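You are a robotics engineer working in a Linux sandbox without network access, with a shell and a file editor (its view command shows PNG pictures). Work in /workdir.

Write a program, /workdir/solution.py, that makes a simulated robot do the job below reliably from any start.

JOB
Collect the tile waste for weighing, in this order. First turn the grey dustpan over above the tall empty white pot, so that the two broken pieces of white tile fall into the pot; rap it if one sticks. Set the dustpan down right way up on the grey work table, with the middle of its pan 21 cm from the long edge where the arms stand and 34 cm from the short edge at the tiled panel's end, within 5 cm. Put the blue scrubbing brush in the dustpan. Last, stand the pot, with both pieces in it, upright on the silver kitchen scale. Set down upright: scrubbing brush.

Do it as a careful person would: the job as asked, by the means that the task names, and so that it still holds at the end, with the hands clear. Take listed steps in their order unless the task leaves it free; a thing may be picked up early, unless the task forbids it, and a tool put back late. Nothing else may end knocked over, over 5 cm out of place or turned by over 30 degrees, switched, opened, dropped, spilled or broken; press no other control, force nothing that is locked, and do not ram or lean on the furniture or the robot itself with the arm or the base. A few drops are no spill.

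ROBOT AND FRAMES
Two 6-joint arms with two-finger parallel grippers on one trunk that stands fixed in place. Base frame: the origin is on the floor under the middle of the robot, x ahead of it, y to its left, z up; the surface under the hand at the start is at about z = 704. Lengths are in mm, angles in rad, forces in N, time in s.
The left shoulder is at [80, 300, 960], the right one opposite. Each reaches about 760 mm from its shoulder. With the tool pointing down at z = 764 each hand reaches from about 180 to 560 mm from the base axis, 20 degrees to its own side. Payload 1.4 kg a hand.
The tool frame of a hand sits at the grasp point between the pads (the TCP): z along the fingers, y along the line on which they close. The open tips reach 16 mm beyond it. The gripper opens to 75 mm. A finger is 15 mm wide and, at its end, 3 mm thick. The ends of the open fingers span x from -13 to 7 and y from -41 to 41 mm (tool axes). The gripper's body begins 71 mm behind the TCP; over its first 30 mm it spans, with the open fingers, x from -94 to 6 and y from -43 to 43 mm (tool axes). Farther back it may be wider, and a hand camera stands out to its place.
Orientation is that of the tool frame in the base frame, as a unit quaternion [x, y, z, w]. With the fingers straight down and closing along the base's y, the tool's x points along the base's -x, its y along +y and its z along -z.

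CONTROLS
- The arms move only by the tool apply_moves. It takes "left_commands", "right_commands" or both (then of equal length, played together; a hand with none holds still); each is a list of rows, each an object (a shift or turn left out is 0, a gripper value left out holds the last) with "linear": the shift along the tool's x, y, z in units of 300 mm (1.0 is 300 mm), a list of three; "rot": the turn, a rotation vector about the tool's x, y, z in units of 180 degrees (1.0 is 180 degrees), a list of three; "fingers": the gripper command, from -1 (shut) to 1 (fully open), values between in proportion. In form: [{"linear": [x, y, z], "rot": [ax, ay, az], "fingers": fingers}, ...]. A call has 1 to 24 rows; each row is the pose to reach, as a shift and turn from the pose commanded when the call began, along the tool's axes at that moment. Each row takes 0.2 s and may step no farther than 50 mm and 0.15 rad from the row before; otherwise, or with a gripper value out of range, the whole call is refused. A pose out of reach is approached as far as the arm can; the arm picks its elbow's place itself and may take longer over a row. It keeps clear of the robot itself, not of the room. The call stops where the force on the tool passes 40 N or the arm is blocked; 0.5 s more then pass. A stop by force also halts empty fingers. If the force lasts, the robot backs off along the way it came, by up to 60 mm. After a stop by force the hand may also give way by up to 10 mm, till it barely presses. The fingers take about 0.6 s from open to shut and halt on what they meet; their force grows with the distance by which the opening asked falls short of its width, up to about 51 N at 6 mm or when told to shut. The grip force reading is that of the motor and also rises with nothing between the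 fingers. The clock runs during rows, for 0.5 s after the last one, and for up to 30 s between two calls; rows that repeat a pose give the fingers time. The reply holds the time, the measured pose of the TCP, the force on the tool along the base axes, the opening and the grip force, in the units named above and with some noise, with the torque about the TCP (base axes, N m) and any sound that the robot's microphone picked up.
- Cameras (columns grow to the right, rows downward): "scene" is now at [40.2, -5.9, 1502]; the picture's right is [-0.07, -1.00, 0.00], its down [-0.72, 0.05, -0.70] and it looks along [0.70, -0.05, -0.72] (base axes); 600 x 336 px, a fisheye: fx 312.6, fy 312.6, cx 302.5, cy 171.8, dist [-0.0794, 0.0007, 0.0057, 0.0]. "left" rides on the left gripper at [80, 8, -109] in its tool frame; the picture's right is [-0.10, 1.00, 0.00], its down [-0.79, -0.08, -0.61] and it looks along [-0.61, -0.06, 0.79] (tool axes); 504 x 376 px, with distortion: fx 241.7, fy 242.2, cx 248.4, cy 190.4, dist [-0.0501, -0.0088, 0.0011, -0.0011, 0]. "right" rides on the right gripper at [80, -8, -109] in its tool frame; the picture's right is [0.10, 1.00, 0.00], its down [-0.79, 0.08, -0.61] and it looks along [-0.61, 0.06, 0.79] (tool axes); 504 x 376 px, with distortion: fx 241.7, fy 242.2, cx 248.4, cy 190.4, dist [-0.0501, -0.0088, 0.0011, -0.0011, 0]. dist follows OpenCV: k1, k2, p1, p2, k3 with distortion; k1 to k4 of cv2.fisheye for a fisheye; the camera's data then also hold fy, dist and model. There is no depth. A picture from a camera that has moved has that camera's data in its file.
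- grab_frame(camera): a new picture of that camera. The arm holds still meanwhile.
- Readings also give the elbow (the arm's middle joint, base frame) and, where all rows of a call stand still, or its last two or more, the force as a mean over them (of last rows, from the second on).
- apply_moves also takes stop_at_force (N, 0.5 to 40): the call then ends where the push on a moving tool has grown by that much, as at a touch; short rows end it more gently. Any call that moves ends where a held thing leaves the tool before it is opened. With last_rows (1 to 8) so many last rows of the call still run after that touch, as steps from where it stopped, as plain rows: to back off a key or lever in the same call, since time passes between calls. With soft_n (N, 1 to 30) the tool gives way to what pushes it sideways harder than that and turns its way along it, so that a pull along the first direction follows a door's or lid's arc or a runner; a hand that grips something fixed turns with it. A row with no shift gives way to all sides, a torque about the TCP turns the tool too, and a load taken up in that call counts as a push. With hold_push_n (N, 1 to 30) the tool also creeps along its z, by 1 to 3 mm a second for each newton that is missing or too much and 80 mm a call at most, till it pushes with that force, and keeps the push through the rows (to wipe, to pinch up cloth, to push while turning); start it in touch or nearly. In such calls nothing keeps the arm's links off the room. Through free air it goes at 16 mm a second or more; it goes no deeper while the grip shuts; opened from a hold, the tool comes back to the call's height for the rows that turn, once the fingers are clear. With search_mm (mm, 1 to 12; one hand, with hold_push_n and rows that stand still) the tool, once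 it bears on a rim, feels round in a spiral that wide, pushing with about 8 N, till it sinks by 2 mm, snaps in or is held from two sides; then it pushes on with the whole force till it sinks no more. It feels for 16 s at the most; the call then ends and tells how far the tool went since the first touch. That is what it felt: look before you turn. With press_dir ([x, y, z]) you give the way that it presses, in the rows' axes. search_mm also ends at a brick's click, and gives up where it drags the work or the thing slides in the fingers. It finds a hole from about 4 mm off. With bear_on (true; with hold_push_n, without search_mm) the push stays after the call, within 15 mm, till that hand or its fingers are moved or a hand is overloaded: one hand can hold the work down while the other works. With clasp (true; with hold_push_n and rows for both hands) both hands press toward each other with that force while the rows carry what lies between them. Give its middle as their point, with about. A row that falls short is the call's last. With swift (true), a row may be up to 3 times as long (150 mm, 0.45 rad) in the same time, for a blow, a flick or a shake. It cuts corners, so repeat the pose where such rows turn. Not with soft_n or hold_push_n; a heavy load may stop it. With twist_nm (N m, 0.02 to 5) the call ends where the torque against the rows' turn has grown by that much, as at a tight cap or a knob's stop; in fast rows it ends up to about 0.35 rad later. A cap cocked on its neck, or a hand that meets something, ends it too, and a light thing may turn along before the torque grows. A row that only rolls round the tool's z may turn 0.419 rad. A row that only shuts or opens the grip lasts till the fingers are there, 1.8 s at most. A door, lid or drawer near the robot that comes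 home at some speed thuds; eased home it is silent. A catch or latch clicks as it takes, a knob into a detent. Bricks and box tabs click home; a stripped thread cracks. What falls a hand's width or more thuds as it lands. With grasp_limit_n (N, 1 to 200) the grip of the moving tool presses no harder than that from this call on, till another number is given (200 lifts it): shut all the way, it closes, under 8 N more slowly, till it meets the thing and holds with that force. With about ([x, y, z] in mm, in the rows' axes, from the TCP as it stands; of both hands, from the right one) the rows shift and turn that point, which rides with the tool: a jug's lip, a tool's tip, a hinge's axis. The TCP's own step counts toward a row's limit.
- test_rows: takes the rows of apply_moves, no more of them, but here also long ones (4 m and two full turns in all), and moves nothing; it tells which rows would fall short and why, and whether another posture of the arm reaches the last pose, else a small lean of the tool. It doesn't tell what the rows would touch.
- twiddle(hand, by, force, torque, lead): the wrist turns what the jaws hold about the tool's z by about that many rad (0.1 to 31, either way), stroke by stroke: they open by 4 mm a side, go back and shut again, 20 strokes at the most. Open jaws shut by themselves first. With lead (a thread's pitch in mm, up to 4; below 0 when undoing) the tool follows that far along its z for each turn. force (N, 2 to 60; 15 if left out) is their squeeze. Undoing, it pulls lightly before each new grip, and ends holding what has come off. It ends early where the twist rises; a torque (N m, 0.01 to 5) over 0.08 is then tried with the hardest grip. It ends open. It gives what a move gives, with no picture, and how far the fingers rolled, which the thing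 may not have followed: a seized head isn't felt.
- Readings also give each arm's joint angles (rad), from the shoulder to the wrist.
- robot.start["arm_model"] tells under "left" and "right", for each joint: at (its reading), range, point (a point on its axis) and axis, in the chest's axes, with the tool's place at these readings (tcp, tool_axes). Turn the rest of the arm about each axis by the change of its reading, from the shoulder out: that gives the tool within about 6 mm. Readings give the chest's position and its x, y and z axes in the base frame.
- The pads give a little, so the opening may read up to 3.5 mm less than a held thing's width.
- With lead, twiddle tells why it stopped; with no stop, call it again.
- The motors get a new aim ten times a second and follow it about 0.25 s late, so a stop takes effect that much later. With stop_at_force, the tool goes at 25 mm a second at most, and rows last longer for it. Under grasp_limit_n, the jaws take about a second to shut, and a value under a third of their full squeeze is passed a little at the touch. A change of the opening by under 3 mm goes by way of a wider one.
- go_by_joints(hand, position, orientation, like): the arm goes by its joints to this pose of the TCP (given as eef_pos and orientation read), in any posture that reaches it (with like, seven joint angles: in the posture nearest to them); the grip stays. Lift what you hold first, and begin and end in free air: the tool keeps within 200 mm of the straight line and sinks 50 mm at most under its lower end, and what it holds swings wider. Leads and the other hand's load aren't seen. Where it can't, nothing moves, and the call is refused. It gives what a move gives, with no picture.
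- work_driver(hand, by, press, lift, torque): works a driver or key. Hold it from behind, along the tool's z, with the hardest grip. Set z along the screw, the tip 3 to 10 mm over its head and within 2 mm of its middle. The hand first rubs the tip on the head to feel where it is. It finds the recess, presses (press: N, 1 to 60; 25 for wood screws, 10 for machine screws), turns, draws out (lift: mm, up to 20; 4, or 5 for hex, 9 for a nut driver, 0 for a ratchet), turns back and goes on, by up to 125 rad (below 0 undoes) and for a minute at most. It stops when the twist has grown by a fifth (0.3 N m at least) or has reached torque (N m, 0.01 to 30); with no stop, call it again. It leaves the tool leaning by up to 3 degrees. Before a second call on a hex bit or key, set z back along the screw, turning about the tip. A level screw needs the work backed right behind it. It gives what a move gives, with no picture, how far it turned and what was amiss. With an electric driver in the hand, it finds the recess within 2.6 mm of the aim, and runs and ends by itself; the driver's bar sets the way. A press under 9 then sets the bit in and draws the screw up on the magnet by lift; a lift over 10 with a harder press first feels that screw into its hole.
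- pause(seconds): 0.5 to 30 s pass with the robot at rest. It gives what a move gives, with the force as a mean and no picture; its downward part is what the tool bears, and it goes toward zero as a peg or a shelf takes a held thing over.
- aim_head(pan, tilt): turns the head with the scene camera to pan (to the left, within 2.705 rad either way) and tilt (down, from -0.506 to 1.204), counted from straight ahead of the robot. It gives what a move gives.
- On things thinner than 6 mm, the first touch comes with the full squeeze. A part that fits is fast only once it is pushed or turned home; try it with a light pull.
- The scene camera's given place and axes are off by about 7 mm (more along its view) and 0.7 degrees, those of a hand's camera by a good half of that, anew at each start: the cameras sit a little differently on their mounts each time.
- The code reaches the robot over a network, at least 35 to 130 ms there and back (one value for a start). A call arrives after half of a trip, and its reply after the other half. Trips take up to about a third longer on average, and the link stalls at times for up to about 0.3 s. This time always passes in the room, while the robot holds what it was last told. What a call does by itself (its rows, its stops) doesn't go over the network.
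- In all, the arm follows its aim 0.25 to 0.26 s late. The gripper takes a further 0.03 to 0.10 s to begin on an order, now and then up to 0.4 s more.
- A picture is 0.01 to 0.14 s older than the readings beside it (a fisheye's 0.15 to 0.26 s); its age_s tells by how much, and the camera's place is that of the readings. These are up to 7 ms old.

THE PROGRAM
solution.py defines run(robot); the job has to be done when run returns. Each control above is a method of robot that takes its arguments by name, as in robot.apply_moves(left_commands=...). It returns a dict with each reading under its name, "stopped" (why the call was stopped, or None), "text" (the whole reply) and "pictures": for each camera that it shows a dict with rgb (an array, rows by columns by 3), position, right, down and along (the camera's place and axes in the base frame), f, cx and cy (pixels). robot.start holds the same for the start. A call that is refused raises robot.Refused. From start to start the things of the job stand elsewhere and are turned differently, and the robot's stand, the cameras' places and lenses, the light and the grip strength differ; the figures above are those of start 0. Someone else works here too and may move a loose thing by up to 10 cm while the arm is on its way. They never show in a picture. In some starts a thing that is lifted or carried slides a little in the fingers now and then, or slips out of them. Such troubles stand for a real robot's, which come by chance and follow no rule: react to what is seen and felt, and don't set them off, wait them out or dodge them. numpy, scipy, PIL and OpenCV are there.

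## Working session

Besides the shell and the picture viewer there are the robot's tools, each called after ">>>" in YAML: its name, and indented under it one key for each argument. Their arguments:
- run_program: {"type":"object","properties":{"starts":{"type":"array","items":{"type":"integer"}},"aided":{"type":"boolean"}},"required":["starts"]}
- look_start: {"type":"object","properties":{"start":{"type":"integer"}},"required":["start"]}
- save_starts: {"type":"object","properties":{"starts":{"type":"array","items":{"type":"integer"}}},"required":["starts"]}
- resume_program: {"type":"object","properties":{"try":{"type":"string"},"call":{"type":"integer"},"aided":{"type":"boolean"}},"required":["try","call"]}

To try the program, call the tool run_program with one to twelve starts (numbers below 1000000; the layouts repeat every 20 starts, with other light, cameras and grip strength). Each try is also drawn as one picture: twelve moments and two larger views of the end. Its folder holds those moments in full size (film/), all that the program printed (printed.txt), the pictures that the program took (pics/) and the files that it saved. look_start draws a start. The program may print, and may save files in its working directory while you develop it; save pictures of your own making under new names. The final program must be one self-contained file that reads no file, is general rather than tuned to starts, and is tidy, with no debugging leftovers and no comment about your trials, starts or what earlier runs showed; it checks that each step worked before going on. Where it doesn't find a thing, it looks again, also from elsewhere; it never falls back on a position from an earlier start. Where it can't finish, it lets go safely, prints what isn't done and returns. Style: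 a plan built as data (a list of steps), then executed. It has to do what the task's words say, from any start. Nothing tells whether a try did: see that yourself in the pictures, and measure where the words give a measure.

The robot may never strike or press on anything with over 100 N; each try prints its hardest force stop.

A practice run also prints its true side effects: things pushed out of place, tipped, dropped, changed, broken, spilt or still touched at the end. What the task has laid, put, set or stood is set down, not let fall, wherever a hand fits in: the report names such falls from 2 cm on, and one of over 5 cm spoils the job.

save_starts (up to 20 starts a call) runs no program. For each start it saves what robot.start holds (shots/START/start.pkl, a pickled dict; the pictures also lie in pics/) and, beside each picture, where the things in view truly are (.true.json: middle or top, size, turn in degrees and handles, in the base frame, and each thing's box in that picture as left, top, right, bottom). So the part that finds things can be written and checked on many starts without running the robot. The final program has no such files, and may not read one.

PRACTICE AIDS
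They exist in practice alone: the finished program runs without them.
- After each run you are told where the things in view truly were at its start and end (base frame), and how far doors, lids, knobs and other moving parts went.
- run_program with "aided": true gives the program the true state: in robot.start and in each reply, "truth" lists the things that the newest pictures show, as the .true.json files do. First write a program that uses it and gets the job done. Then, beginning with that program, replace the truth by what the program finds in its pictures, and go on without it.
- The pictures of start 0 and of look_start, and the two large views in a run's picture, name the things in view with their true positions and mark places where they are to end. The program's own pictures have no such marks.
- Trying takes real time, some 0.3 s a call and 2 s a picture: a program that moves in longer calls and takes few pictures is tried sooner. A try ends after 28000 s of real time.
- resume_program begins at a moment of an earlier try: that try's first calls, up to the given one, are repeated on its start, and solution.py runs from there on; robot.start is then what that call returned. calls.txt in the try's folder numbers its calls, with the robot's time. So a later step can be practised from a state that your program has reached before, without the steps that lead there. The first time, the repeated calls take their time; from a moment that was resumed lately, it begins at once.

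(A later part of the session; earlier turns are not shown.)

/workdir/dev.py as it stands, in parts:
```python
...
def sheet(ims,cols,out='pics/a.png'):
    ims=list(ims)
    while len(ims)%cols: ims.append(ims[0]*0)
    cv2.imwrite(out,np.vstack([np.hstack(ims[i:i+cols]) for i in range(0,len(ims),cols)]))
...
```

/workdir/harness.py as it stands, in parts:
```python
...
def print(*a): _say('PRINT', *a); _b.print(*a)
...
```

```bash
cd /workdir && cat p3_vision.py p4_arms.py
```

```text
# ---------------------------------------------------------------- seeing

class View:
    """One picture with its camera, and the triangles of whatever is known to stand in its way."""

    def __init__(self, picture, blockers=()):
        axes = Rotation.from_matrix(np.c_[picture["right"], picture["down"], picture["along"]])
        self.eye, self.axes = np.array(picture["position"], float), axes.as_matrix()
        self.focal = np.array([picture["f"], picture.get("fy", picture["f"])])
        self.centre = np.array([picture["cx"], picture["cy"]])
        self.dist, self.fisheye = np.array(picture["dist"], float), picture["model"] == "fisheye"
        self.blockers = np.reshape(blockers, (-1, 3, 3))
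        self.rgb = np.asarray(picture["rgb"], np.float32)
        red, green, blue = np.moveaxis(100 * np.log(cv2.GaussianBlur(self.rgb, (0, 0), 0.7) + 12), 2, 0)
        self.tones = np.dstack([(red + green + blue) / 3, red - green, blue - green])
        self.blueness = np.clip(np.minimum(blue - green, blue - red - 10), 0, 60)[..., None]

    def project(self, points):
        x, y, z = np.moveaxis((points - self.eye) @ self.axes, -1, 0)
        k = self.dist
        if self.fisheye:
            r = np.hypot(x, y) + 1e-9
            angle = np.arctan2(r, z)
            gain = angle * np.polyval(np.r_[k[::-1], 1], angle ** 2) / r
            u, v = x * gain, y * gain
        else:
            x, y = x / np.maximum(z, 1e-3), y / np.maximum(z, 1e-3)
            r2 = np.minimum(x * x + y * y, 3.0)
            gain = np.polyval([k[4], k[1], k[0], 1], r2)
            u = x * gain + 2 * k[2] * x * y + k[3] * (r2 + 2 * x * x)
            v = y * gain + 2 * k[3] * x * y + k[2] * (r2 + 2 * y * y)
        return np.stack([u, v], -1) * self.focal + self.centre

    def shows(self, points):
        pixels = self.project(points)
        inside = ((pixels > 2) & (pixels < np.array(self.rgb.shape[1::-1]) - 3)).all(-1)
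        return inside & ~hidden(self.eye, points, self.blockers, 0)

    def share(self, shape, pose):
        """How much of the shape's edges would be in sight there; 0 if too little to go by."""
        seen = self.shows(place(pose, shape.edges(place(inv(pose), self.eye), 12)[0]))
        return seen.mean() * (seen.sum() >= 16)

    def behind(self, shape, pose):
        """The same picture, with one more thing in the way."""
        view = copy.copy(self)
        view.blockers = np.concatenate([self.blockers, place(pose, shape.walls)])
        return view

    def sample(self, image, pixels):
        pixels = pixels.astype(np.float32)
        out = cv2.remap(image, pixels[..., 0], pixels[..., 1], cv2.INTER_LINEAR, borderMode=cv2.BORDER_REPLICATE)
        return out.reshape(pixels.shape[:2] + (-1,))

    def slopes(self, shape):
        image = self.blueness if shape.blue else self.tones
        return [cv2.Sobel(image, cv2.CV_32F, *order, scale=1 / 8) for order in ((1, 0), (0, 1))]


def edge_strength(slope_u, slope_v, normal, sign):
    """How much like an edge with this normal and sign the picture is, in percent a pixel."""
    across = slope_u * normal[..., :1] + slope_v * normal[..., 1:]
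    lengthwise = slope_u * normal[..., 1:] - slope_v * normal[..., :1]
    strength = np.where(sign == 0, norm(across, axis=-1), sign * across[..., 0])
    return np.maximum(strength - 0.7 * norm(lengthwise, axis=-1), 0)


def merit(strength, shape):
    return strength ** 2 / (strength ** 2 + (4.0 if shape.blue else 1.5) ** 2)


def left_of(directions):
    """Normals to the left of directions in a picture, whose rows run downward."""
    return unit(directions[..., ::-1] * (1, -1))


def candidates(view, shape, xs, ys, yaws, count=4):
    """The likeliest poses of a thing that stands on the table, by trying all places and turns."""
    cell, pad, bins = 4, 60 if shape is not SHAPES["table"] else 240, 24
    rows, cols = (np.arange(lo - pad * cell, hi + pad * cell, cell) for lo, hi in (xs, ys))
    size = len(rows) - 2 * pad, len(cols) - 2 * pad
    grid = np.stack(np.meshgrid(rows, cols, [TABLE_Z], indexing="ij"), -1)[:, :, 0]
    slopes, levels, maps = view.slopes(shape), {}, {}

    def response(level, heading, sign):
        if level not in levels:
            pixels = view.project(grid + (0, 0, level))
            levels[level] = [view.sample(s, pixels) for s in slopes] + list(np.gradient(pixels, axis=(0, 1)))
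        if (level, heading, sign) not in maps:
            slope_u, slope_v, by_x, by_y = levels[level]
            angle = 2 * np.pi * heading / bins
            normal = left_of(by_x * np.cos(angle) + by_y * np.sin(angle))
            score = merit(edge_strength(slope_u, slope_v, normal, sign), shape).astype(np.float32)
            maps[level, heading, sign] = cv2.blur(cv2.dilate(score, np.ones((3, 3))), (3, 3))
        return maps[level, heading, sign]

    best, best_yaw = np.zeros(size), np.zeros(size)
    for yaw in yaws:
        pose = on_table(np.mean(xs), np.mean(ys), yaw)
        points, tangents, signs = shape.edges(place(inv(pose), view.eye), 14)
        level = np.abs(tangents[:, 2]) < 0.5
        points, tangents = place(turn(yaw), points[level]), place(turn(yaw), tangents[level])
        total = np.zeros(size, np.float32)
        for (x, y, z), tangent, sign in zip(points, tangents, signs[level]):
            heading = round(np.arctan2(tangent[1], tangent[0]) / (2 * np.pi) * bins) % (bins if sign else bins // 2)
            i, j = pad + round(x / cell), pad + round(y / cell)
            total += response(15 * round(z / 15), heading, sign)[i:i + size[0], j:j + size[1]]
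        total /= len(points)
        best_yaw[total > best] = yaw
        best = np.maximum(best, total)
    peaks = np.argwhere(best == cv2.dilate(best, np.ones((7, 7))))
    peaks = peaks[np.argsort(-best[tuple(peaks.T)])[:count]]
    return [on_table(rows[i + pad], cols[j + pad], best_yaw[i, j]) for i, j in peaks]


def doubt(pose, mm=(0, 0, 0), degrees=(0, 0, 0), pivot=None):
    """The covariance of a pose that may be off by so much, turning about the pivot."""
    lever = np.zeros(3) if pivot is None else pose[:3, 3] - pivot
    moves = np.diag(np.r_[np.broadcast_to(mm, 3), np.radians(np.broadcast_to(degrees, 3))])
    moves[3:, :3] = np.cross(moves[3:, 3:], lever)
    return moves.T @ moves


def fit(view, shape, guess, covariance):
    """The pose near the guess at which the shape's edges lie best on the picture's, and how well (0 to 1)."""
    rng = np.random.default_rng(0)
    root = np.linalg.cholesky(covariance + doubt(guess, 0.1, 0.02))
    slopes, state, quality = view.slopes(shape), np.zeros(6), 0.0
    for spread in (1.0, 0.35, 0.12):
        pose = twisted(guess, root @ state)
        step = np.clip(norm(view.eye - pose[:3, 3]) / 60, 4, 7)
        local, tangents, signs = shape.edges(place(inv(pose), view.eye), step)
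        seen = view.shows(place(pose, local))
        if seen.sum() < 20:
            return pose, 0.0
        local, tangents, signs = local[seen], tangents[seen], signs[seen]
        pixels = view.project(place(pose, local))
        normals = left_of(view.project(place(pose, local + tangents)) - pixels)
        nudged = [view.project(place(twisted(guess, root @ (state + 0.01 * e)), local)) for e in np.eye(6)]
        jacobian = np.array([((p - pixels) * normals).sum(1) / 0.01 for p in nudged])

        reach = np.clip(3 * spread * norm(jacobian, axis=0).max(), 5, 70)
        offsets = np.arange(-reach, reach, 0.5)
        strip = pixels[:, None] + offsets[:, None] * normals[:, None]
        runs = [np.mean([view.sample(s, strip + k * left_of(normals)[:, None]) for k in (-1.5, 0, 1.5)], 0) for s in slopes]
        strength = edge_strength(*runs, normals[:, None], signs[:, None]).astype(np.float32)
        ridges = merit(strength, shape) * (strength >= cv2.dilate(strength, np.ones((1, 5))))
        tops = np.argsort(-ridges, axis=1)[:, :10]
        heights, gaps = np.take_along_axis(ridges, tops, 1)[..., None], (offsets - offsets[tops][..., None]) ** 2

        crowd = spread * rng.standard_normal((1500, 6)) * 1.2
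        for _ in range(9):
            blur = np.maximum(0.3 * (crowd @ jacobian).std(0), 1.0)[:, None, None]
            profiles = (heights * np.exp(-gaps / (2 * blur ** 2))).max(1)
            index = np.clip(np.rint((crowd @ jacobian + reach) * 2), 0, len(offsets) - 1).astype(int)
            match = profiles[np.arange(len(local)), index].mean(1)
            order = np.argsort(-(match - 0.006 * ((state + crowd) ** 2).sum(1)))[:75]
            elite, quality = crowd[order], match[order[0]]
            a, b, c = elite[rng.integers(len(elite), size=(3, 900))]
            crowd = np.r_[elite, a + 0.6 * (b - c)]
        state = state + elite[:10].mean(0)
    return twisted(guess, root @ state), quality


def pieces_in(view, pan):
    """The middles, in the pan's frame, of the bright or brown patches on its floor, the foremost first."""
    cell = 2.0
    grid = np.stack(np.meshgrid(np.arange(-72, 128, cell), np.arange(-116, 117, cell), [9], indexing="ij"), -1)[:, :, 0]
    points = place(pan, grid)
    clear = view.shows(points.reshape(-1, 3)) & ~hidden(place(inv(pan), view.eye), grid.reshape(-1, 3), SHAPES["dustpan"].walls)
    clear = cv2.erode(clear.reshape(grid.shape[:2]).astype(np.uint8), np.ones((5, 5))) > 0
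    tones = view.sample(view.tones, view.project(points))
    tones -= np.median(tones[clear & (grid[..., 0] < 88)], 0)
    marked = clear & ((tones[..., 0] > 17) | (tones[..., 1] - tones[..., 2] > 25))
    marked = cv2.morphologyEx(marked.astype(np.uint8), cv2.MORPH_OPEN, np.ones((7, 7)))
    count, labels = cv2.connectedComponents(marked)
    patches = [grid[labels == k] for k in range(1, count)]
    return [patch.mean(0) for patch in sorted(patches, key=lambda p: -p[:, 0].max()) if len(patch) * cell ** 2 > 700]


# ---------------------------------------------------------------- the arms

DOWN = turn(0, 180)
JOINT_LOW = np.array([-2.58, -1.536, 0.24, -1.536, -1.536, -2.059])
JOINT_HIGH = np.array([2.58, 2.059, 3.054, 1.536, 1.536, 2.059])


class Mishap(Exception):
    """Something went wrong that a new look and a new try may mend."""


def from_shoulder(hand, position):
    return position[:3] - (60, 300 * SIDE[hand], 960)


def bearing(hand, pose):
    x, y, _ = from_shoulder(hand, pose[:3, 3])
    return np.degrees(np.arctan2(y, x))


def ease(hand, pose):
    """How far the joints stay from their limits (rad), or the arm from its full length (dm); below 0 if out of reach."""
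    upper, fore, wrist = 264.0, 252.2, 74.0
    x, y, z = from_shoulder(hand, place(pose, (-43.5, 0, -166.6)))
    swing = np.arctan2(y, x)
    tool_x, _, tool_z = (turn(-np.degrees(swing)) @ pose)[:3, :3].T
    dip = np.arctan2(tool_z[0], tool_z[2]) % (2 * np.pi)
    out, up = np.hypot(x, y) - 20 - wrist * np.sin(dip), z - wrist * np.cos(dip)
    stretch = (out ** 2 + up ** 2 - upper ** 2 - fore ** 2) / (2 * upper * fore)
    slack = (upper + fore - np.hypot(out, up)) / 100
    if abs(stretch) > 1:
        return min(slack, 0)
    bend = np.arccos(stretch)
    lift = np.arctan2(out, up) - np.arctan2(fore * np.sin(bend), upper + fore * stretch)
    unrolled = np.array([np.cos(dip), 0, -np.sin(dip)])
    roll = np.arctan2(np.cross(unrolled, tool_x) @ tool_z, unrolled @ tool_x)
    joints = np.array([swing, lift, bend + 0.24, dip - lift - bend - 0.24, np.arcsin(tool_z[1]), roll])
    return min(slack, *(joints - JOINT_LOW), *(JOINT_HIGH - joints))


class Arm:
    """One arm. Its joints are soft, so every move is counted from where the tool is read to be.

    While it holds a load, `grasp` is the tool's pose in the load's frame, and `bias` the twist
    from where the scene camera has the tool to where the readings have it.
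    """

    def __init__(self, robot, hand, readings):
        self.robot, self.hand, self.readings = robot, hand, readings
        self.load, self.grasp, self.bias = None, np.eye(4), np.zeros(6)

    @property
    def tool(self):
        rotation = Rotation.from_quat(self.readings[self.hand + "_orientation"]).as_matrix()
        return frame(self.readings[self.hand + "_eef_pos"], rotation)

    @property
    def opening(self):
        return self.readings[self.hand + "_gripper_width"]

    @property
    def load_pose(self):
        return twisted(self.tool, -self.bias) @ inv(self.grasp)

    def walls(self):
        """Triangles around the arm and its hand, a little oversize."""
        inner = self.opening / 2 - 4
        fingers = [np.r_[box([-15, 10], [s * inner, s * (inner + 11)], [20]),
                         box([-94, 12], [s * inner, s * (inner + 33)], [-71])] for s in (1, -1)]
        hand = [place(self.tool, part) for part in fingers + [box([-96, 12], [-52, 52], [-68, -200])]]
        shoulder, elbow = np.array([80, 300 * SIDE[self.hand], 960]), np.array(self.readings[self.hand + "_elbow"])
        wrist, block = place(self.tool, (-43.5, 0, -200)), box(*[(-48, 48)] * 3)
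        limbs = [np.r_[a + block, b + block] for a, b in ((shoulder, elbow), (elbow, wrist))]
        return np.concatenate([shell(part) for part in hand + limbs])

    def send(self, rows, **options):
        """Play the rows; returns how many of them are done with."""
        try:
            reply = self.robot.apply_moves(**{self.hand + "_commands": rows}, **options)
        except self.robot.Refused as refusal:
            raise Mishap(f"a move was refused ({refusal})")
        self.readings.update(reply)
        if self.load and self.opening < THINGS[self.load].widths[0]:
            name, self.load = self.load, None
            raise Mishap(f"the {name} left the fingers")
        if reply["stopped"]:
            if "left the tool" not in reply["stopped"]:
                raise Mishap(f"the {self.hand} arm was stopped: {reply['stopped']}")
            return 1
        short = re.search(r"as far as the arm can: rows? (\d+)", reply["text"])
        return int(short.group(1)) if short else len(rows)

    def move(self, *poses, mm=30.0, degrees=6.0, retries=3, **options):
        """Go through the poses, by at most so many mm and degrees a row."""
        path = route([self.tool, *poses], mm, degrees)
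        while len(path) > 1:
            twists = [twist_between(np.eye(4), inv(path[0]) @ pose) for pose in path[1:25]]
            done = self.send([{"linear": list(t[:3] / 300), "rot": list(t[3:] / np.pi)} for t in twists], **options)
            path = path[done:]
            if done < len(twists):
                ahead = [pose for pose in path[1:] if ease(self.hand, pose) > 0.1]
                if ahead and not retries:
                    raise Mishap(f"the {self.hand} arm cannot follow its way")
                return ahead and self.move(*ahead, mm=mm, degrees=degrees, retries=retries - 1, **options)

    def settle(self, pose, mm=2.5, degrees=1.2, tries=3):
        """Take out what the tool still trails the pose."""
        for _ in range(tries):
            if np.all(np.less(apart(self.tool, pose), (mm, degrees))):
                return
            self.move(pose, mm=15, degrees=3.5)

    def fingers(self, opening):
        self.send([{"fingers": opening / 37.5 - 1}] * 2)

    def rap(self):
        """A few sharp strokes, to jolt loose what sticks to the load."""
        stroke = self.tool[:3, :3].T @ (-0.08, 0, 0.04)
        self.send([{"linear": list(stroke * k)} for k in (1, 0, 0) * 3], swift=True)

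    def tool_for(self, load_pose):
        return twisted(load_pose @ self.grasp, self.bias)

    def carry(self, *load_poses, **pace):
        self.move(*map(self.tool_for, load_poses), **pace)

    def set_down(self, load_pose):
        """Lower the load until the tool sinks no more, let go and draw the fingers out."""
        self.carry(shift(z=-5) @ load_pose, mm=10, degrees=3)
        for _ in range(6):
            before = self.tool
            self.move(shift(z=-9) @ before, mm=9)
            if before[2, 3] - self.tool[2, 3] < 3:
                break
        thing, self.load = THINGS[self.load], None
        self.fingers(thing.opening)
        self.move(shift(z=thing.clearance) @ self.tool, mm=20)

    def gateway(self):
        return shift(340, 430 * SIDE[self.hand], 950) @ turn(25 * SIDE[self.hand], -30) @ DOWN

    def park(self):
        """Rise and swing aside, out of the scene camera's view of the table."""
        aside = shift(230, 580 * SIDE[self.hand], 980) @ turn(60 * SIDE[self.hand], -30) @ DOWN
        if apart(self.tool, aside)[0] > 60:
            rise = shift(z=np.clip(900 - self.tool[2, 3], 0, None)) @ self.tool
            self.move(rise, self.gateway(), aside, mm=45, degrees=8)
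```

```bash
cd /workdir && cat p5_job.py
```

```text
# ---------------------------------------------------------------- the work place

@dataclass
class Thing:
    xs: tuple                 # where on the table to look for it
    ys: tuple
    yaws: range
    sure: float               # the least quality of a true fit in the scene camera
    sure_near: float = 0.0    # and in a hand's camera
    widths: tuple = ()        # what the fingers read when they hold it
    opening: float = 0.0      # of the fingers, on the way to it and from it
    clearance: float = 0.0    # the rise that takes the fingers clear of it


THINGS = {
    "table": Thing((160, 440), (380, 700), range(-20, 21, 2), 0.6),
    "dustpan": Thing((330, 720), (-250, 480), range(-180, 180, 6), 0.58, 0.6, (1.2, 7), 44, 65),
    "brush": Thing((240, 720), (-100, 640), range(-180, 180, 10), 0.36, 0.4, (12, 34), 66, 60),
    "pot": Thing((300, 720), (-620, 300), range(1), 0.4, 0.42, (1.5, 9), 48, 75),
    "scale": Thing((260, 680), (-620, 100), range(-90, 90, 6), 0.55),
}


class Job:
    """The robot and what it has found out; `poses` are as the scene camera has them."""

    def __init__(self, robot):
        self.robot, self.readings = robot, dict(robot.aim_head(pan=0, tilt=1.1))
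        self.left, self.right = self.arms = [Arm(robot, hand, self.readings) for hand in SIDE]
        self.poses, self.eye_error = {}, None
        self.pieces, self.turns, self.emptied, self.pot_brought = [], 0, False, False

    def look(self, camera):
        picture = self.robot.grab_frame(camera=camera)["pictures"][camera]
        view = View(picture, np.concatenate([arm.walls() for arm in self.arms]))
        if camera == "scene":
            view.eye[2] -= self.eye_error or 0
        return view

    def find(self, view, name):
        """The pose of a thing anywhere on the table, or None."""
        thing, shape, fits = THINGS[name], SHAPES[name], []
        guesses = candidates(view, shape, thing.xs, thing.ys, thing.yaws)
        if name in self.poses:
            guesses.append(self.poses[name])
        for guess in guesses:
            pose, quality = fit(view, shape, guess, doubt(guess, (6, 6, 2), (0.4, 0.4, 3)))
            fits.append((quality * min(1, view.share(shape, pose) / 0.45), pose))
        quality, pose = max(fits, key=lambda f: f[0])
        return upright(pose) if quality > thing.sure else None

    def survey(self):
        """Swing both arms aside and find everything anew."""
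        self.right.park()
        self.left.park()
        view = self.look("scene")
        if self.eye_error is None:
            pan = self.find(view, "dustpan")
            if pan is not None:
                self.eye_error = fit(view, SHAPES["dustpan"], pan, doubt(pan, 12, (0.6, 0.6, 2)))[0][2, 3] - TABLE_Z
                view.eye[2] -= self.eye_error
        for name in THINGS:
            if name == "table" and name in self.poses:
                continue
            pose = self.find(view, name)
            if pose is None:
                raise Mishap(f"the {name} is not to be seen")
            self.poses[name], view = pose, view.behind(SHAPES[name], pose) if name == "pot" else view
        return view

    def review(self):
        """See how the job stands."""
        if self.left.load == "dustpan":
            view, pan = self.sight_load(self.left), self.left.load_pose
        else:
            view, pan = self.survey(), self.poses["dustpan"]
        if not self.emptied:
            self.pieces = pieces_in(view, pan)
            self.emptied = self.turns > 0 and not self.pieces

    def pick(self, arm, name, grasp, stations):
        """Close in through the stations, looking at each, and take hold; all poses are in the thing's frame."""
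        thing, shape, seen = THINGS[name], SHAPES[name], self.poses[name]
        arm.fingers(thing.opening)
        first = seen @ stations[0]
        arm.move(arm.gateway(), shift(z=max(0, 860 - first[2, 3])) @ first, mm=45, degrees=8)
        mm, degrees = (14, 14, 8), 3.0
        for station in stations + [grasp]:
            for _ in range(4):
                arm.move(seen @ station, mm=20)
                arm.settle(seen @ station, tries=3 if station is grasp else 1)
                covariance = doubt(seen, mm, (0, 0, degrees)) + doubt(seen, 0, degrees, arm.tool[:3, 3])
                pose, quality = fit(self.look(arm.hand), shape, seen, covariance)
                if quality < thing.sure_near:
                    raise Mishap(f"the {name} is not where it was")
                pose = unspun(name, pose, seen)
                off = apart(seen @ grasp, pose @ grasp)[0]
                seen, (mm, degrees) = pose, (5, 1.5) if station is stations[0] else (4, 0.8)
                if off < (5 if station is grasp else 25):
                    break
        arm.fingers(0)
        if not thing.widths[0] < arm.opening < thing.widths[1]:
            raise Mishap(f"the fingers missed the {name}")
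        arm.load, arm.grasp = name, inv(seen) @ arm.tool
        arm.bias = twist_between(self.poses[name] @ arm.grasp, arm.tool)

    def sight_load(self, arm):
        """See with the scene camera where the load truly is."""
        view, shape, guess = self.look("scene"), SHAPES[arm.load], arm.load_pose
        if view.share(shape, guess) < 0.25:
            return view
        for mm, degrees in ((9, 3.5), (16, 9)):
            pose, quality = fit(view, shape, guess, doubt(guess, (mm, mm, 0.6 * mm), degrees, arm.tool[:3, 3]))
            if quality > THINGS[arm.load].sure:
                arm.bias = twist_between(unspun(arm.load, pose, guess) @ arm.grasp, arm.tool)
                return view
        raise Mishap(f"the {arm.load} has shifted in the fingers")

    def aim(self, arm, target):
        """See where the load is, and whether the thing it is bound for still stands where it stood."""
        view = self.sight_load(arm).behind(SHAPES[arm.load], arm.load_pose)
        shape, guess = SHAPES[target], self.poses[target]
        if view.share(shape, guess) > 0.3:
            pose, quality = fit(view, shape, guess, doubt(guess, (8, 8, 1), (0.3, 0.3, 1)))
            if quality < THINGS[target].sure:
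                pose = self.find(view, target)
            if pose is None or apart(pose, guess)[0] > 130:
                raise Mishap(f"the {target} is not where it was")
            self.poses[target] = upright(pose)

    def aim_near(self, arm, target):
        """See with the hand's camera how the load lies in the fingers, and where the thing beneath it is."""
        view, tool = self.look(arm.hand), arm.tool
        guess = tool @ inv(arm.grasp)
        load, quality = fit(view, SHAPES[arm.load], guess, doubt(guess, 5, 4, tool[:3, 3]))
        if quality < THINGS[arm.load].sure_near:
            raise Mishap(f"the {arm.load} has shifted in the fingers")
        guess = tool @ inv(twisted(tool, -arm.bias)) @ self.poses[target]
        covariance = doubt(guess, (22, 22, 14), 4.5, tool[:3, 3])
        pose, quality = fit(view.behind(SHAPES[arm.load], load), SHAPES[target], guess, covariance)
        if quality < THINGS[target].sure_near:
            raise Mishap(f"the {target} is not where it was")
        arm.grasp, arm.bias = inv(load) @ tool, twist_between(self.poses[target] @ inv(pose) @ tool, tool)

    def let_go(self):
        """Put back what the hands hold, and take them clear."""
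        for arm in self.arms:
            if arm.load:
                home = self.poses[arm.load]
                height = np.clip(arm.load_pose[2, 3] - home[2, 3], 25, POT_HEIGHT + 70)
                arm.carry(shift(z=height) @ home, shift(z=25) @ home, mm=20, degrees=5)
                arm.set_down(home)
            elif arm.opening < 40:
                arm.fingers(45)
            arm.park()


def upright(pose):
    return shift(*pose[:3, 3]) @ turn(yaw_of(pose))


def unspun(name, pose, guess):
    """The pot looks alike from all sides, so it keeps the turn it was given."""
    return pose @ turn(yaw_of(inv(pose) @ guess)) if name == "pot" else pose


# ---------------------------------------------------------------- the steps

PAN_GRASP = shift(-31, 121, 23) @ turn(0, -42) @ DOWN
PAN_STATIONS = [shift(-69, -61, 92) @ PAN_GRASP, shift(-14, 0, 57) @ PAN_GRASP]
POUR_RANGE = 590
SAG = 15


@dataclass
class Tip:
    """A pose of the dustpan over the pot."""
    angles: tuple             # yaw from the arm's bearing, pitch, roll
    height: float             # of the pan's lowest corner above the rim
    pace: float               # degrees a row on the way there
    sighted: bool = False     # checked by the scene camera before going on

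    def pose(self, job, spout, lift=0):
        """With this point of the pan over the pot's middle, turned aside as far as the arm's reach demands."""
        pot, (yaw, pitch, roll) = job.poses["pot"], self.angles
        options = []
        for aside in range(-16, 17, 4):
            for steeper in range(-9, 10, 3) if roll > 100 else [0]:
                pan = turn(bearing("left", pot) + yaw + aside, pitch + steeper, roll) @ inv(shift(*spout))
                low = place(pan, SHAPES["dustpan"].walls)[..., 2].min()
                pan = shift(*pot[:3, 3]) @ shift(z=POT_HEIGHT + self.height + lift - low) @ pan
                comfort = min(0.3, ease("left", shift(z=SAG) @ job.left.tool_for(pan)))
                options.append((comfort - 0.004 * abs(aside) - 0.008 * abs(steeper), pan))
        return max(options, key=lambda option: option[0])[1]


# What lies on the lip slides off as the pan tilts. What the lip's ridge holds back
# gathers at the right wall, and drops from there as the pan turns over.
TILT = [Tip((15, 1, 0), 38, 5, True), Tip((15, 12, 0), 28, 3, True), Tip((15, 30, 0), 16, 1.2), Tip((10, 12, 0), 35, 3)]
GATHER = [Tip((2, 10, 30), 40, 3), Tip((-6, 10, 52), 40, 3, True)]
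TURN_OVER = [Tip((-12, 12, 72), 28, 3, True), Tip((-9, 15, 87), 22, 2.5, True), Tip((-4, 18, 96), 20, 1.5),
             Tip((0, 22, 103), 20, 1), Tip((3, 26, 110), 20, 1), Tip((6, 35, 118), 22, 2)]


def pot_grasp(pot):
    """On the right side of the rim, deep and leaning like the wall; in the frame of a pot with no yaw."""
    return turn(bearing("right", pot) - 8) @ shift(0, -62, 94) @ turn(0, 0, 5) @ turn(0, -20) @ DOWN


def lift_pot(job, rise):
    start = job.poses["pot"] = shift(*job.poses["pot"][:3, 3])
    grasp = pot_grasp(start)
    job.pick(job.right, "pot", grasp, [shift(0, 25, 135) @ grasp, shift(z=75) @ grasp])
    job.right.carry(shift(z=rise + 10) @ start, mm=12)
    job.right.settle(job.right.tool_for(shift(z=rise) @ start), 6, 3, 1)


def pot_at(job, position):
    """The held pot's pose at this place, turned with the arm's bearing."""
    spot = shift(*position)
    return spot @ turn(bearing("right", spot) - bearing("right", job.poses["pot"]))


def pan_goal(job):
    """The pan's frame with the middle of the pan 210 mm from the long edge and 340 mm from the short one."""
    return job.poses["table"] @ shift(210, -340) @ shift(-10)


def gap(points, pose, xs, ys):
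    """The distance of points from a rectangle in the pose's frame."""
    local = place(inv(pose), points)[..., :2]
    return norm(local - np.clip(local, (xs[0], ys[0]), (xs[1], ys[1])), axis=-1)


def pan_gap(points, pan):
    return np.minimum(gap(points, pan, (-80, 133), (-122, 122)), gap(points, pan, (-209, -80), (-12, 12)))


def pour_distance(position):
    return norm(from_shoulder("left", position)[:2])


def bring_pot_near(job):
    arm, start = job.right, job.poses["pot"][:3, 3]
    spots = start + box(range(-160, 41, 5), range(-60, 161, 5), [0])
    ways = start + np.linspace(0.3, 1, 8)[:, None, None] * (spots - start)
    room = np.min([pan_gap(ways, job.poses["dustpan"]).min(0), pan_gap(spots, pan_goal(job)),
                   gap(spots, job.poses["scale"], (-110, 110), (-85, 85)),
                   place(inv(job.poses["table"]), spots)[:, 0] + 24], 0) - POT_RADIUS
    excess = np.array([max(0, pour_distance(s) - POUR_RANGE + 25) for s in spots])
    spot = spots[np.argmin(excess + 3 * np.maximum(0, 28 - room) + 0.1 * norm(spots - start, axis=1))]
    lift_pot(job, 20)
    spot = pot_at(job, spot)
    arm.carry(shift(z=20) @ spot, mm=20)
    job.sight_load(arm)
    arm.settle(arm.tool_for(shift(z=20) @ spot), 3, 2, 2)
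    arm.set_down(spot)
    job.poses["pot"], job.pot_brought = spot, True


def pot_is_near(job):
    return job.emptied or pour_distance(job.poses["pot"][:3, 3]) < POUR_RANGE + 35 * job.pot_brought


def lift_pan(job, height):
    arm = job.left
    job.pick(arm, "dustpan", PAN_GRASP, PAN_STATIONS)
    arm.move(shift(10, 0, 55) @ twisted(arm.tool, np.radians([0, 0, 0, -6, -3, 0])), mm=12)
    arm.carry(shift(z=height) @ job.poses["dustpan"], mm=25)


def tip_pan(job, tips, spout):
    arm = job.left
    for tip in tips:
        arm.carry(tip.pose(job, spout), degrees=tip.pace)
        if tip.sighted:
            job.aim(arm, "pot")
            arm.settle(arm.tool_for(tip.pose(job, spout)), 5, 2, 2)


def empty_pan(job):
    arm = job.left
    if not arm.load:
        lift_pan(job, POT_HEIGHT + 45)
    job.aim(arm, "pot")
    foremost = job.pieces[0] if job.pieces else (0, -36, 0)
    tip_pan(job, TILT, (150, foremost[1] - 4, 0))
    tip_pan(job, GATHER, (88, -122, 10))
    gathered = pieces_in(job.sight_load(arm), arm.load_pose)
    spout = (np.mean(gathered or [(63, 0, 0)], 0)[0] + 25, -122, 42)
    tip_pan(job, TURN_OVER, spout)
    if job.turns:
        arm.rap()
    job.turns += 1
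    back = [tip.pose(job, spout, min(8 * k, 25)) for k, tip in enumerate((GATHER + TURN_OVER)[::-1])]
    arm.carry(*back[1:], TILT[0].pose(job, (150, -80, 0), 25), mm=35, degrees=6)


def pan_is_empty(job):
    return job.emptied


def place_pan(job):
    arm, goal = job.left, pan_goal(job)
    if not arm.load:
        lift_pan(job, 40)
    arm.carry(shift(z=arm.load_pose[2, 3] - TABLE_Z) @ goal, mm=35, degrees=7)
    job.sight_load(arm)
    arm.carry(shift(z=30) @ goal, mm=20)
    job.sight_load(arm)
    arm.settle(arm.tool_for(shift(z=25) @ goal), 4, 2, 2)
    arm.set_down(goal)
    job.poses["dustpan"] = goal


def pan_is_placed(job):
    return job.emptied and not job.left.load and apart(job.poses["dustpan"], pan_goal(job))[0] < 28


def brush_way(brush, grasp, spot):
    """The tool's poses from one place of the brush over the pan's wall to the other, turning the way the wrist can."""
    start, end = shift(z=85) @ brush @ grasp, shift(z=82) @ spot @ grasp
    swing = yaw_of(end @ DOWN) - yaw_of(start @ DOWN)
    middle = shift(*(start + end)[:3, 3] / 2) @ turn(swing / 2) @ frame(rotation=start[:3, :3])
    return [brush @ grasp, start, middle, end, spot @ grasp]


def best_brush_way(brush, pan):
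    """The grasp and the place in the pan that the left arm finds easiest."""
    options = []
    for flip, lean, roll in product((0, 180), range(-30, 31, 15), range(-24, 25, 12)):
        grasp = shift(-10, 0, 71) @ turn(flip, lean, roll) @ DOWN
        for across, skew in product((90, -90), range(-32, 33, 16)):
            spot = pan @ shift(6, 0, 3) @ turn(across + skew)
            way = brush_way(brush, grasp, spot)[1:]
            comfort = min(0.3, *(ease("left", pose) for pose in route(way, 80, 25)))
            fuss = 0.002 * (abs(lean) + abs(skew)) + 0.005 * abs(roll) + 0.001 * apart(*way[:2])[1]
            options.append((comfort - fuss, grasp, spot))
    return max(options, key=lambda option: option[0])[1:]


def place_brush(job):
    arm, brush = job.left, job.poses["brush"]
    grasp, spot = best_brush_way(brush, job.poses["dustpan"])
    job.pick(arm, "brush", grasp, [shift(z=85) @ grasp, shift(z=45) @ grasp])
    way = [pose @ inv(grasp) for pose in brush_way(brush, grasp, spot)]
    arm.carry(way[1], mm=15)
    arm.carry(*way[2:4], degrees=7)
    job.aim_near(arm, "dustpan")
    arm.settle(arm.tool_for(shift(z=65) @ spot), 4, 2, 2)
    arm.set_down(spot)
    job.poses["brush"] = spot


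def brush_is_in_pan(job):
    ends = place(job.poses["brush"], [(-75, 0, 0), (75, 0, 0)])
    return gap(ends, job.poses["dustpan"], (-75, 95), (-118, 118)).max() == 0


def scale_middle(job):
    return place(job.poses["scale"], (18, 0, SCALE_HEIGHT))


def weigh_pot(job):
    arm = job.right
    lift_pot(job, 45)
    job.aim(arm, "scale")
    arm.carry(shift(z=30) @ pot_at(job, scale_middle(job)), mm=20)
    job.aim(arm, "scale")
    spot = pot_at(job, scale_middle(job))
    arm.settle(arm.tool_for(shift(z=30) @ spot), 3, 2, 2)
    arm.set_down(spot)
    job.poses["pot"] = spot


def pot_is_on_scale(job):
    return norm((job.poses["pot"][:3, 3] - scale_middle(job))[:2]) < 28


# Each step: what it is, how it is done, and how to tell that it is done.
PLAN = [
    ("bring the pot within the left arm's range", bring_pot_near, pot_is_near),
    ("turn the dustpan over above the pot", empty_pan, pan_is_empty),
    ("set the dustpan down at its place", place_pan, pan_is_placed),
    ("put the brush in the dustpan", place_brush, brush_is_in_pan),
    ("stand the pot on the scale", weigh_pot, pot_is_on_scale),
]
TRIES = 8


def run(robot):
    """After every step and every mishap, look at everything and take the first step that is not done."""
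    job, to_do, tries, troubled = Job(robot), PLAN, Counter(), False
    while to_do and tries[to_do[0]] < TRIES:
        try:
            if troubled:
                job.let_go()
            job.review()
            to_do, troubled = [step for step in PLAN if not step[2](job)], False
            if to_do:
                to_do[0][1](job)
                tries[to_do[0]] += 1
        except Mishap as mishap:
            print(f"Trouble: {mishap}.")
            tries[to_do[0]] += 1
            troubled = True
    if to_do:
        job.let_go()
        print("Not done:", "; ".join(title for title, _, _ in to_do))
    else:
        print("Done.")
```

```bash
cd /workdir && cat harness.py dev.py chk.py ed.py exp1.py && ls runs | tail -30 && ls runs/023_start90 runs/023_start90/pics | head -60 && ls shots | tr '\n' ' '
```

```text
# ---- development harness
import pickle as _pk, sys as _sys, builtins as _b
np.set_printoptions(precision=1, suppress=True, linewidth=200)
_L = []; _K = {}; _J = [None]; _aim = {}
def _say(*a): _b.print(re.sub(r'(?<=\S) +', ' ', re.sub(r'\.(?=[ \]])', '', ' '.join(map(str, a)))).replace('[ ', '['), file=open('full.txt', 'a'))
def print(*a): _say('PRINT', *a); _b.print(*a)
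def _who():
    f, out = _sys._getframe(2), []
    while f:
        n = f.f_code.co_name
        if n == '_run': break
        if n[0] not in '_<' and n not in ('send', 'run', 'look'): out.append(n)
        f = f.f_back
    return '/'.join(out[::-1][-4:]) if 'run' else ''
def _note(r):
    t = r.get('truth') or []
    if isinstance(t, dict): t = t['things']
    out = {}
    for x in t:
        n = x['name'] + (' top' if 'top' in x else '')
        if n == 'broken tile piece': n = 'tri' if x['size'][0] > 80 else 'quad'
        out[n] = x
    _K.update(out); return out
from scipy.optimize import least_squares as _lsq
def _pan6(t, guess):
    d = t['dustpan']; c = np.array(d['centre']); h = np.array(d['handles'][0]); top = t.get('dustpan top'); k = np.array([1, 1, 1, .01, .01, .01])
    def res(x):
        T = twisted(guess, x * k)
        r = [place(T, (-38, 0, 32)) - c, place(T, (-156, 0, 49)) - h, [2 * (tilt_of(T) - d['tilt'])], x[3:] * .02]
        if top: r.append(place(T, (0, 0, 5)) - top['top'])
        return np.concatenate(r)
    return twisted(guess, _lsq(res, np.full(6, .01)).x * k)
def _pourlog(t, r):
    if 'dustpan' not in t or _J[0] is None or _J[0].left.load != 'dustpan': return
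    H = frame(r['left_eef_pos'], Rotation.from_quat(r['left_orientation']).as_matrix())
    T = _pan6(t, H @ inv(_J[0].left.grasp)); rim = np.array(_K['mixing pot']['centre']) + (0, 0, 65); e = Rotation.from_matrix(T[:3, :3]).as_euler('ZYX', degrees=True)
    Y = turn(-e[0])
    _say('      TRUE pan', e, 'corner', place(Y, place(T, (133, -122, 1)) - rim).round(), *[f"{n} in pan {place(inv(T), t[n]['centre']).round()} pot {place(Y, t[n]['centre'] - rim).round()}" for n in ('tri', 'quad') if n in t])
_init = Job.__init__
def _i(s, *a): _J[0] = s; _init(s, *a)
Job.__init__ = _i
class _Spy:
    def __init__(s, robot): s._r = robot; s.start = robot.start; s.Refused = robot.Refused; s.read = dict(robot.start); _note(robot.start)
    def __getattr__(s, n):
        def _call(**kw):
            r = getattr(s._r, n)(**kw); t = _note(r)
            if n == 'grab_frame':
                c = kw['camera']
                _L.append(dict(cam=c, pic=r['pictures'][c], truth=t, tag=_who(), fits=[], r={k: v for k, v in s.read.items() if k not in ('pictures', 'truth', 'arm_model')}))
                _say('  PIC', len(_L) - 1, c, _who(), ' | '.join(f"{k[-6:]} {np.array(t[k]['centre'])} t{t[k].get('tilt')}" for k in ('dustpan', 'mixing pot', 'scrubbing brush', 'tri', 'quad') if k in t))
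            else:
                s.read.update(r)
                if n == 'apply_moves':
                    h = 'left' if 'left_commands' in kw else 'right'; rows = kw[h + '_commands']
                    R = Rotation.from_quat(r[h + '_orientation']) * Rotation.from_euler('y', 180, degrees=True)
                    H = frame(r[h + '_eef_pos'], Rotation.from_quat(r[h + '_orientation']).as_matrix()); m = re.search(r"arm can: rows? (\d+)", r['text']); row = rows[int(m.group(1)) - 1 if m else -1]
                    _aim[h] = H if r['stopped'] or h not in _aim else _aim[h] @ frame(np.array(row.get('linear', [0] * 3)) * 300, Rotation.from_rotvec(np.array(row.get('rot', [0] * 3)) * np.pi).as_matrix())
                    lag = twist_between(H, _aim[h]) * np.r_[1, 1, 1, 57.3, 57.3, 57.3]
                    extra = [l for l in r['text'].split('\n') if any(w in l for w in ('sound', 'hear', 'short', 'reach'))]
                    _say(f"{r['time_s']:6.1f}", h[0], _who(), len(rows), np.array(r[h + '_eef_pos']), R.as_euler('ZYX', degrees=True), 'w', r[h + '_gripper_width'], 'F', np.array(r[h + '_wrist_force']).round(), 'lag', lag.round(), 'ease %.2f %.2f' % (ease(h, H), ease(h, _aim[h])), r['stopped'] or '', *extra)
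                    if 'empty_pan' in _who() or 'tip_pan' in _who(): _pourlog(t, r)
            return r
        return _call
_fit = fit
def fit(view, shape, guess, covariance):
    T, q = _fit(view, shape, guess, covariance)
    n = [k for k in SHAPES if SHAPES[k] is shape][0]
    _L[-1]['fits'].append((n, guess, covariance, T, q)); _L[-1]['eye'] = view.eye.copy(); _L[-1]['blockers'] = view.blockers
    if 'find' not in _who(): _say('    fit', n, 'q %.2f sh %.2f' % (q, view.share(shape, T)), T[:3, 3], Rotation.from_matrix(T[:3, :3]).as_euler('ZYX', degrees=True), 'moved', (T - guess)[:3, 3], '%.1f' % apart(T, guess)[1])
    return T, q
_find = Job.find
def _f(s, view, name, *a, **k):
    T = _find(s, view, name, *a, **k)
    _say('    find', name, None if T is None else (T[:3, 3], round(yaw_of(T))), sorted([round(float(f[4]), 2) for f in _L[-1]['fits'] if f[0] == name])[::-1][:5]); return T
Job.find = _f
_pin = pieces_in
def pieces_in(view, pan):
    p = _pin(view, pan); _L[-1]['pan'] = pan; _say('    pieces', np.array(p).round().tolist()); return p
_run = run
def run(robot):
    try: _run(_Spy(robot))
    finally: _pk.dump(_L, open('log.pkl', 'wb'))
exec(''.join(open(f).read() for f in ('p1_geometry.py','p2_models.py','p3_vision.py','p4_arms.py','p5_job.py')))
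from data import logs
import time
np.set_printoptions(precision=1,suppress=True,linewidth=200)
def tool(r,h): return frame(r[h+'_eef_pos'],Rotation.from_quat(r[h+'_orientation']).as_matrix())
def view_of(e):
    return View(e['pic'],np.concatenate([Arm(None,h,e['r']).walls() for h in SIDE]))
def true_pose(e,n):
    t=e['known']
    if n=='dustpan': d=t['dustpan']; return on_table(*d['centre'][:2],d['yaw'])@shift(38)
    if n=='pot': return on_table(*t['mixing pot']['centre'][:2])
    if n=='brush': d=t['scrubbing brush']; return on_table(*d['centre'][:2],d['yaw'])
    if n=='scale': d=t['kitchen scale pan top']; return on_table(*d['top'][:2],d['yaw']+90)@shift(-18)
    if n=='table': d=t['work table front strip top']['top']; return on_table(d[0]-140,d[1]+610)
def draw(v,items,scale=1,crop=None,flip=False,walls=False):
    im=cv2.resize(v.rgb[:,:,::-1].astype('u1'),None,fx=scale,fy=scale,interpolation=cv2.INTER_CUBIC)
    if walls:
        for t in v.blockers:
            for a,b in((0,1),(1,2),(2,0)):
                P=np.linspace(t[a],t[b],20); P=P[(P-v.eye)@v.axes[:,2]>10]
                for u in (v.project(P)+.5)*scale: cv2.circle(im,tuple(np.clip(u,-9,9999).astype(int)),0,(0,255,255),-1)
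    for n,T,col in items:
        p=place(T,SHAPES[n].edges(place(inv(T),v.eye),5 if v.fisheye else 3)[0]); p=p[v.shows(p)]
        for u in (v.project(p)+.5)*scale: cv2.circle(im,tuple(u.astype(int)),1,col,-1)
    if crop: im=im[int(crop[1]*scale):int(crop[3]*scale),int(crop[0]*scale):int(crop[2]*scale)]
    return np.ascontiguousarray(im[::-1,::-1] if flip else im)
def sheet(ims,cols,out='pics/a.png'):
    ims=list(ims)
    while len(ims)%cols: ims.append(ims[0]*0)
    cv2.imwrite(out,np.vstack([np.hstack(ims[i:i+cols]) for i in range(0,len(ims),cols)]))
from scipy.optimize import least_squares
def pan6(t,guess):
    d=t['dustpan']; c=np.array(d['centre']); h=np.array(d['handles'][0]); top=t.get('dustpan top')
    def res(x):
        T=twisted(guess,x*[1,1,1,.01,.01,.01])
        r=[place(T,(-38,0,32))-c,place(T,(-156,0,49))-h,[2*(tilt_of(T)-d['tilt'])],x[3:]*.02]
        if top: r.append(place(T,(0,0,5))-top['top'])
        return np.concatenate(r)
    return twisted(guess,least_squares(res,np.full(6,.01)).x*[1,1,1,.01,.01,.01])
DOWN=turn(0,180)
import pickle,glob,sys,re,numpy as np
np.set_printoptions(precision=0,suppress=True)
for r in sorted(sum([glob.glob('runs/'+p+'*') for p in sys.argv[1:]],[])):
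    try: L=pickle.load(open(r+'/log.pkl','rb'))
    except Exception as e: print(r,'no log'); continue
    K={};P={}
    for e in L:
        K.update(e['truth'])
        for n in('tri','quad'):
            if n in e['truth'] and 'mixing pot' in K: P[n]=np.array(K[n]['centre'])-K['mixing pot']['centre']
    txt=open(r+'/full.txt').read()
    tr=[l[6:].replace('Trouble: the ','') for l in txt.split('\n') if l.startswith('PRINT')]
    lows={n:min([float(m) for m in re.findall(r'fit %s q (\S+)'%n,txt)] or [9]) for n in('dustpan','pot','brush','scale')}
    s=r[5:]
    if K:
        g=np.array(K['work table front strip top']['top'])+(70,270,5)
        inp={n:('in' if np.hypot(*p[:2])<60 and p[2]<20 else str(p)) for n,p in P.items()}
        s+=f" {inp.get('tri')} {inp.get('quad')} pan{(K['dustpan top']['top']-g)[:2]} br{np.array(K['scrubbing brush']['centre'])-K['dustpan top']['top']}t{K['scrubbing brush'].get('tilt')} pot{np.array(K['mixing pot']['centre'])-K['kitchen scale pan top']['top']}"
    print(s,'q',*lows.values(),'reach',txt.count('out of reach'),'|',*tr)
def sub(f, a, b):
    s = open(f).read(); assert s.count(a) == 1, (f, a, s.count(a)); open(f, 'w').write(s.replace(a, b))
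def cut(f, a, b, new):
    s = open(f).read(); i = s.index(a); j = s.index(b, i + 1) if b else len(s); open(f, 'w').write(s[:i] + new + s[j:])

def _slip(arm):
    arm.load = None; arm.send([{"fingers": arm.opening / 37.5 - .5}] * 2); arm.fingers(45)
def _state(job, tag):
    job.right.park(); job.left.park(); job.look("scene"); t = _K
    P = on_table(*t['dustpan']['centre'][:2], t['dustpan']['yaw']) @ shift(38)
    print(tag, 'pan t', t['dustpan']['tilt'], *[f"{n[:5]} {place(inv(P), t[n]['centre']).round()} t{t[n]['tilt']}" for n in ('tri', 'quad', 'scrubbing brush')])
def _exp(robot):
    job = Job(robot); job.review()
    rng = np.random.default_rng(int(abs(robot.start['left_eef_pos'][0] * 1000)))
    h = rng.uniform(80, 175)
    lift_pan(job, h); _slip(job.left); _state(job, 'pan %d' % h)
    for k in range(3):
        try: job.review()
        except Mishap as m: print(m); return
        arm, brush, pan = job.left, job.poses["brush"], job.poses["dustpan"]
        if _K['scrubbing brush']['tilt'] > 3 or pan_gap(brush[:3, 3], pan) < 1: return
        grasp, spot = best_brush_way(brush, pan)
        job.pick(arm, "brush", grasp, [shift(z=85) @ grasp, shift(z=45) @ grasp])
        way = [pose @ inv(grasp) for pose in brush_way(brush, grasp, spot)]
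        path = route(way[1:4], 5, 3); off = rng.uniform(-40, 70)
        end = min(path, key=lambda p: abs(place(inv(pan), p[:3, 3])[1] - 122 - off))
        arm.carry(way[1], mm=15); arm.carry(end, degrees=7); _slip(arm); _state(job, 'brush %d yaw %d' % (off, yaw_of(inv(pan) @ end)))
_run = _exp
026_start118
026_start119
026_start120
026_start121
026_start122
026_start123
027_start119
027_start121
027_start123
027_start124
028_start123
028_start125
028_start126
028_start127
028_start128
028_start129
028_start130
028_start131
028_start133
028_start134
028_start135
028_start140
029_start1
029_start13
029_start15
029_start19
029_start2
029_start21
029_start3
029_start8
runs/023_start90:
calls.txt
film
film.png
full.txt
log.pkl
pics
printed.txt
solution.py

runs/023_start90/pics:
000_left.json
000_left.png
000_right.json
000_right.png
000_scene.json
000_scene.png
005_scene.json
005_scene.png
010_right.json
010_right.png
014_right.json
014_right.png
017_right.json
017_right.png
019_right.json
019_right.png
025_scene.json
025_scene.png
034_scene.json
034_scene.png
035_scene.json
035_scene.png
042_left.json
042_left.png
045_left.json
045_left.png
049_left.json
049_left.png
058_scene.json
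058_scene.png
064_left.json
064_left.png
068_left.json
068_left.png
072_left.json
072_left.png
081_scene.json
081_scene.png
086_left.json
086_left.png
090_left.json
090_left.png
092_left.json
092_left.png
097_scene.json
097_scene.png
098_scene.json
098_scene.png
100_scene.json
0 1 10 11 12 13 14 15 16 17 18 19 2 3 4 5 6 7 8 9 
```

```bash
cd /workdir && cat > x9.py <<'E'
from dev import *
import pickle
L=pickle.load(open('runs/023_start90/log.pkl','rb'))
S=[e for e in L if e['cam']=='scene']
print([(i,e['tag']) for i,e in enumerate(L) if e['cam']=='scene'])
L2=pickle.load(open('runs/029_start2/log.pkl','rb')); L3=pickle.load(open('runs/029_start13/log.pkl','rb'))
ims=[S[0],S[-1],L2[-1],L3[-1]]
sheet([cv2.resize(e['pic']['rgb'][:,:,::-1],None,fx=1.5,fy=1.5,interpolation=cv2.INTER_CUBIC) for e in ims],2)
print(S[0]['truth'].keys())
for k,v in S[0]['truth'].items(): print(k,{a:b for a,b in v.items() if a not in('name','box')})
E
python3 x9.py
```

```text
[(0, 'bring_pot_near/survey'), (5, 'bring_pot_near/carry_pot/sight_load'), (6, 'pot_is_near/survey'), (7, 'empty_pan/lift_pan/survey'), (11, 'empty_pan/lift_pan/survey'), (15, 'empty_pan/lift_pan/survey'), (19, 'empty_pan/pieces_held/sight_load'), (20, 'empty_pan/follow'), (21, 'empty_pan/tip_pan/sight_load'), (22, 'empty_pan/tip_pan/follow'), (23, 'empty_pan/tip_pan/sight_load'), (24, 'empty_pan/tip_pan/follow'), (25, 'empty_pan/tip_pan/sight_load'), (26, 'empty_pan/tip_pan/follow'), (27, 'empty_pan/pieces_held/sight_load'), (28, 'empty_pan/tip_pan/sight_load'), (29, 'empty_pan/tip_pan/follow'), (30, 'empty_pan/tip_pan/sight_load'), (31, 'empty_pan/tip_pan/follow'), (32, 'pan_is_empty/pieces_held/sight_load'), (33, 'place_pan/sight_load'), (34, 'place_pan/sight_load'), (35, 'pan_is_placed/survey'), (36, 'place_brush/survey'),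 (40, 'place_brush/sight_load'), (41, 'brush_is_in_pan/survey'), (42, 'weigh_pot/survey'), (47, 'weigh_pot/carry_pot/sight_load'), (48, 'pot_is_on_scale/survey')]
dict_keys(['dustpan', 'mixing pot', 'tri', 'quad', 'work table front strip top', 'scrubbing brush', 'dustpan top', 'kitchen scale pan top', 'kitchen scale tare button', 'lifter lever', 'kitchen scale', 'suction lifter'])
dustpan {'centre': [492.0, 84.0, 736.0], 'size': [343.0, 245.0, 64.0], 'yaw': 0.0, 'tilt': 0, 'foot_top_z': [704.0, 768.0], 'handles': [[374.0, 84.0, 753.0]]}
mixing pot {'centre': [493.0, -184.0, 769.0], 'size': [136.0, 133.0, 130.0], 'yaw': -103.0, 'tilt': 0, 'foot_top_z': [704.0, 834.0]}
tri {'centre': [600.0, 41.0, 714.0], 'size': [85.0, 60.0, 8.0], 'yaw': -90.0, 'tilt': 4, 'foot_top_z': [708.0, 720.0]}
quad {'centre': [512.0, 49.0, 711.0], 'size': [70.0, 55.0, 8.0], 'yaw': -90.0, 'tilt': 0, 'foot_top_z': [707.0, 715.0]}
work table front strip top {'top': [430.0, -120.0, 704.0], 'size': [1160.0, 250.0], 'yaw': -90.0}
scrubbing brush {'centre': [445.0, 402.0, 746.0], 'size': [163.0, 63.0, 84.0], 'yaw': -156.0, 'tilt': 0, 'foot_top_z': [704.0, 788.0], 'handles': [[454.0, 406.0, 779.0]]}
dustpan top {'top': [530.0, 84.0, 709.0], 'size': [143.0, 202.0], 'yaw': 0.0}
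kitchen scale pan top {'top': [448.0, -386.0, 722.0], 'size': [146.0, 140.0], 'yaw': -90.0}
kitchen scale tare button {'centre': [344.0, -441.0, 723.0], 'handles': [[344.0, -441.0, 725.0]], 'moves': 'slides', 'axis': [0.0, 0.0, -1.0], 'now': -0.0, 'shut_open': [0.0, 2.0]}
lifter lever {'centre': [409.0, -790.0, 766.0], 'handles': [[393.0, -790.0, 783.0]], 'moves': 'turns', 'axis': [0.0, 1.0, 0.0], 'pivot': [430.0, -790.0, 742.0], 'now': 48.0, 'shut_open': [48.0, 0.0]}
kitchen scale {'centre': [430.0, -386.0, 713.0], 'size': [170.0, 220.0, 18.0], 'yaw': -90.0, 'tilt': 0, 'foot_top_z': [704.0, 722.0]}
suction lifter {'centre': [430.0, -790.0, 760.0], 'size': [118.0, 104.0, 112.0], 'yaw': -90.0, 'tilt': 0, 'foot_top_z': [704.0, 816.0]}
```

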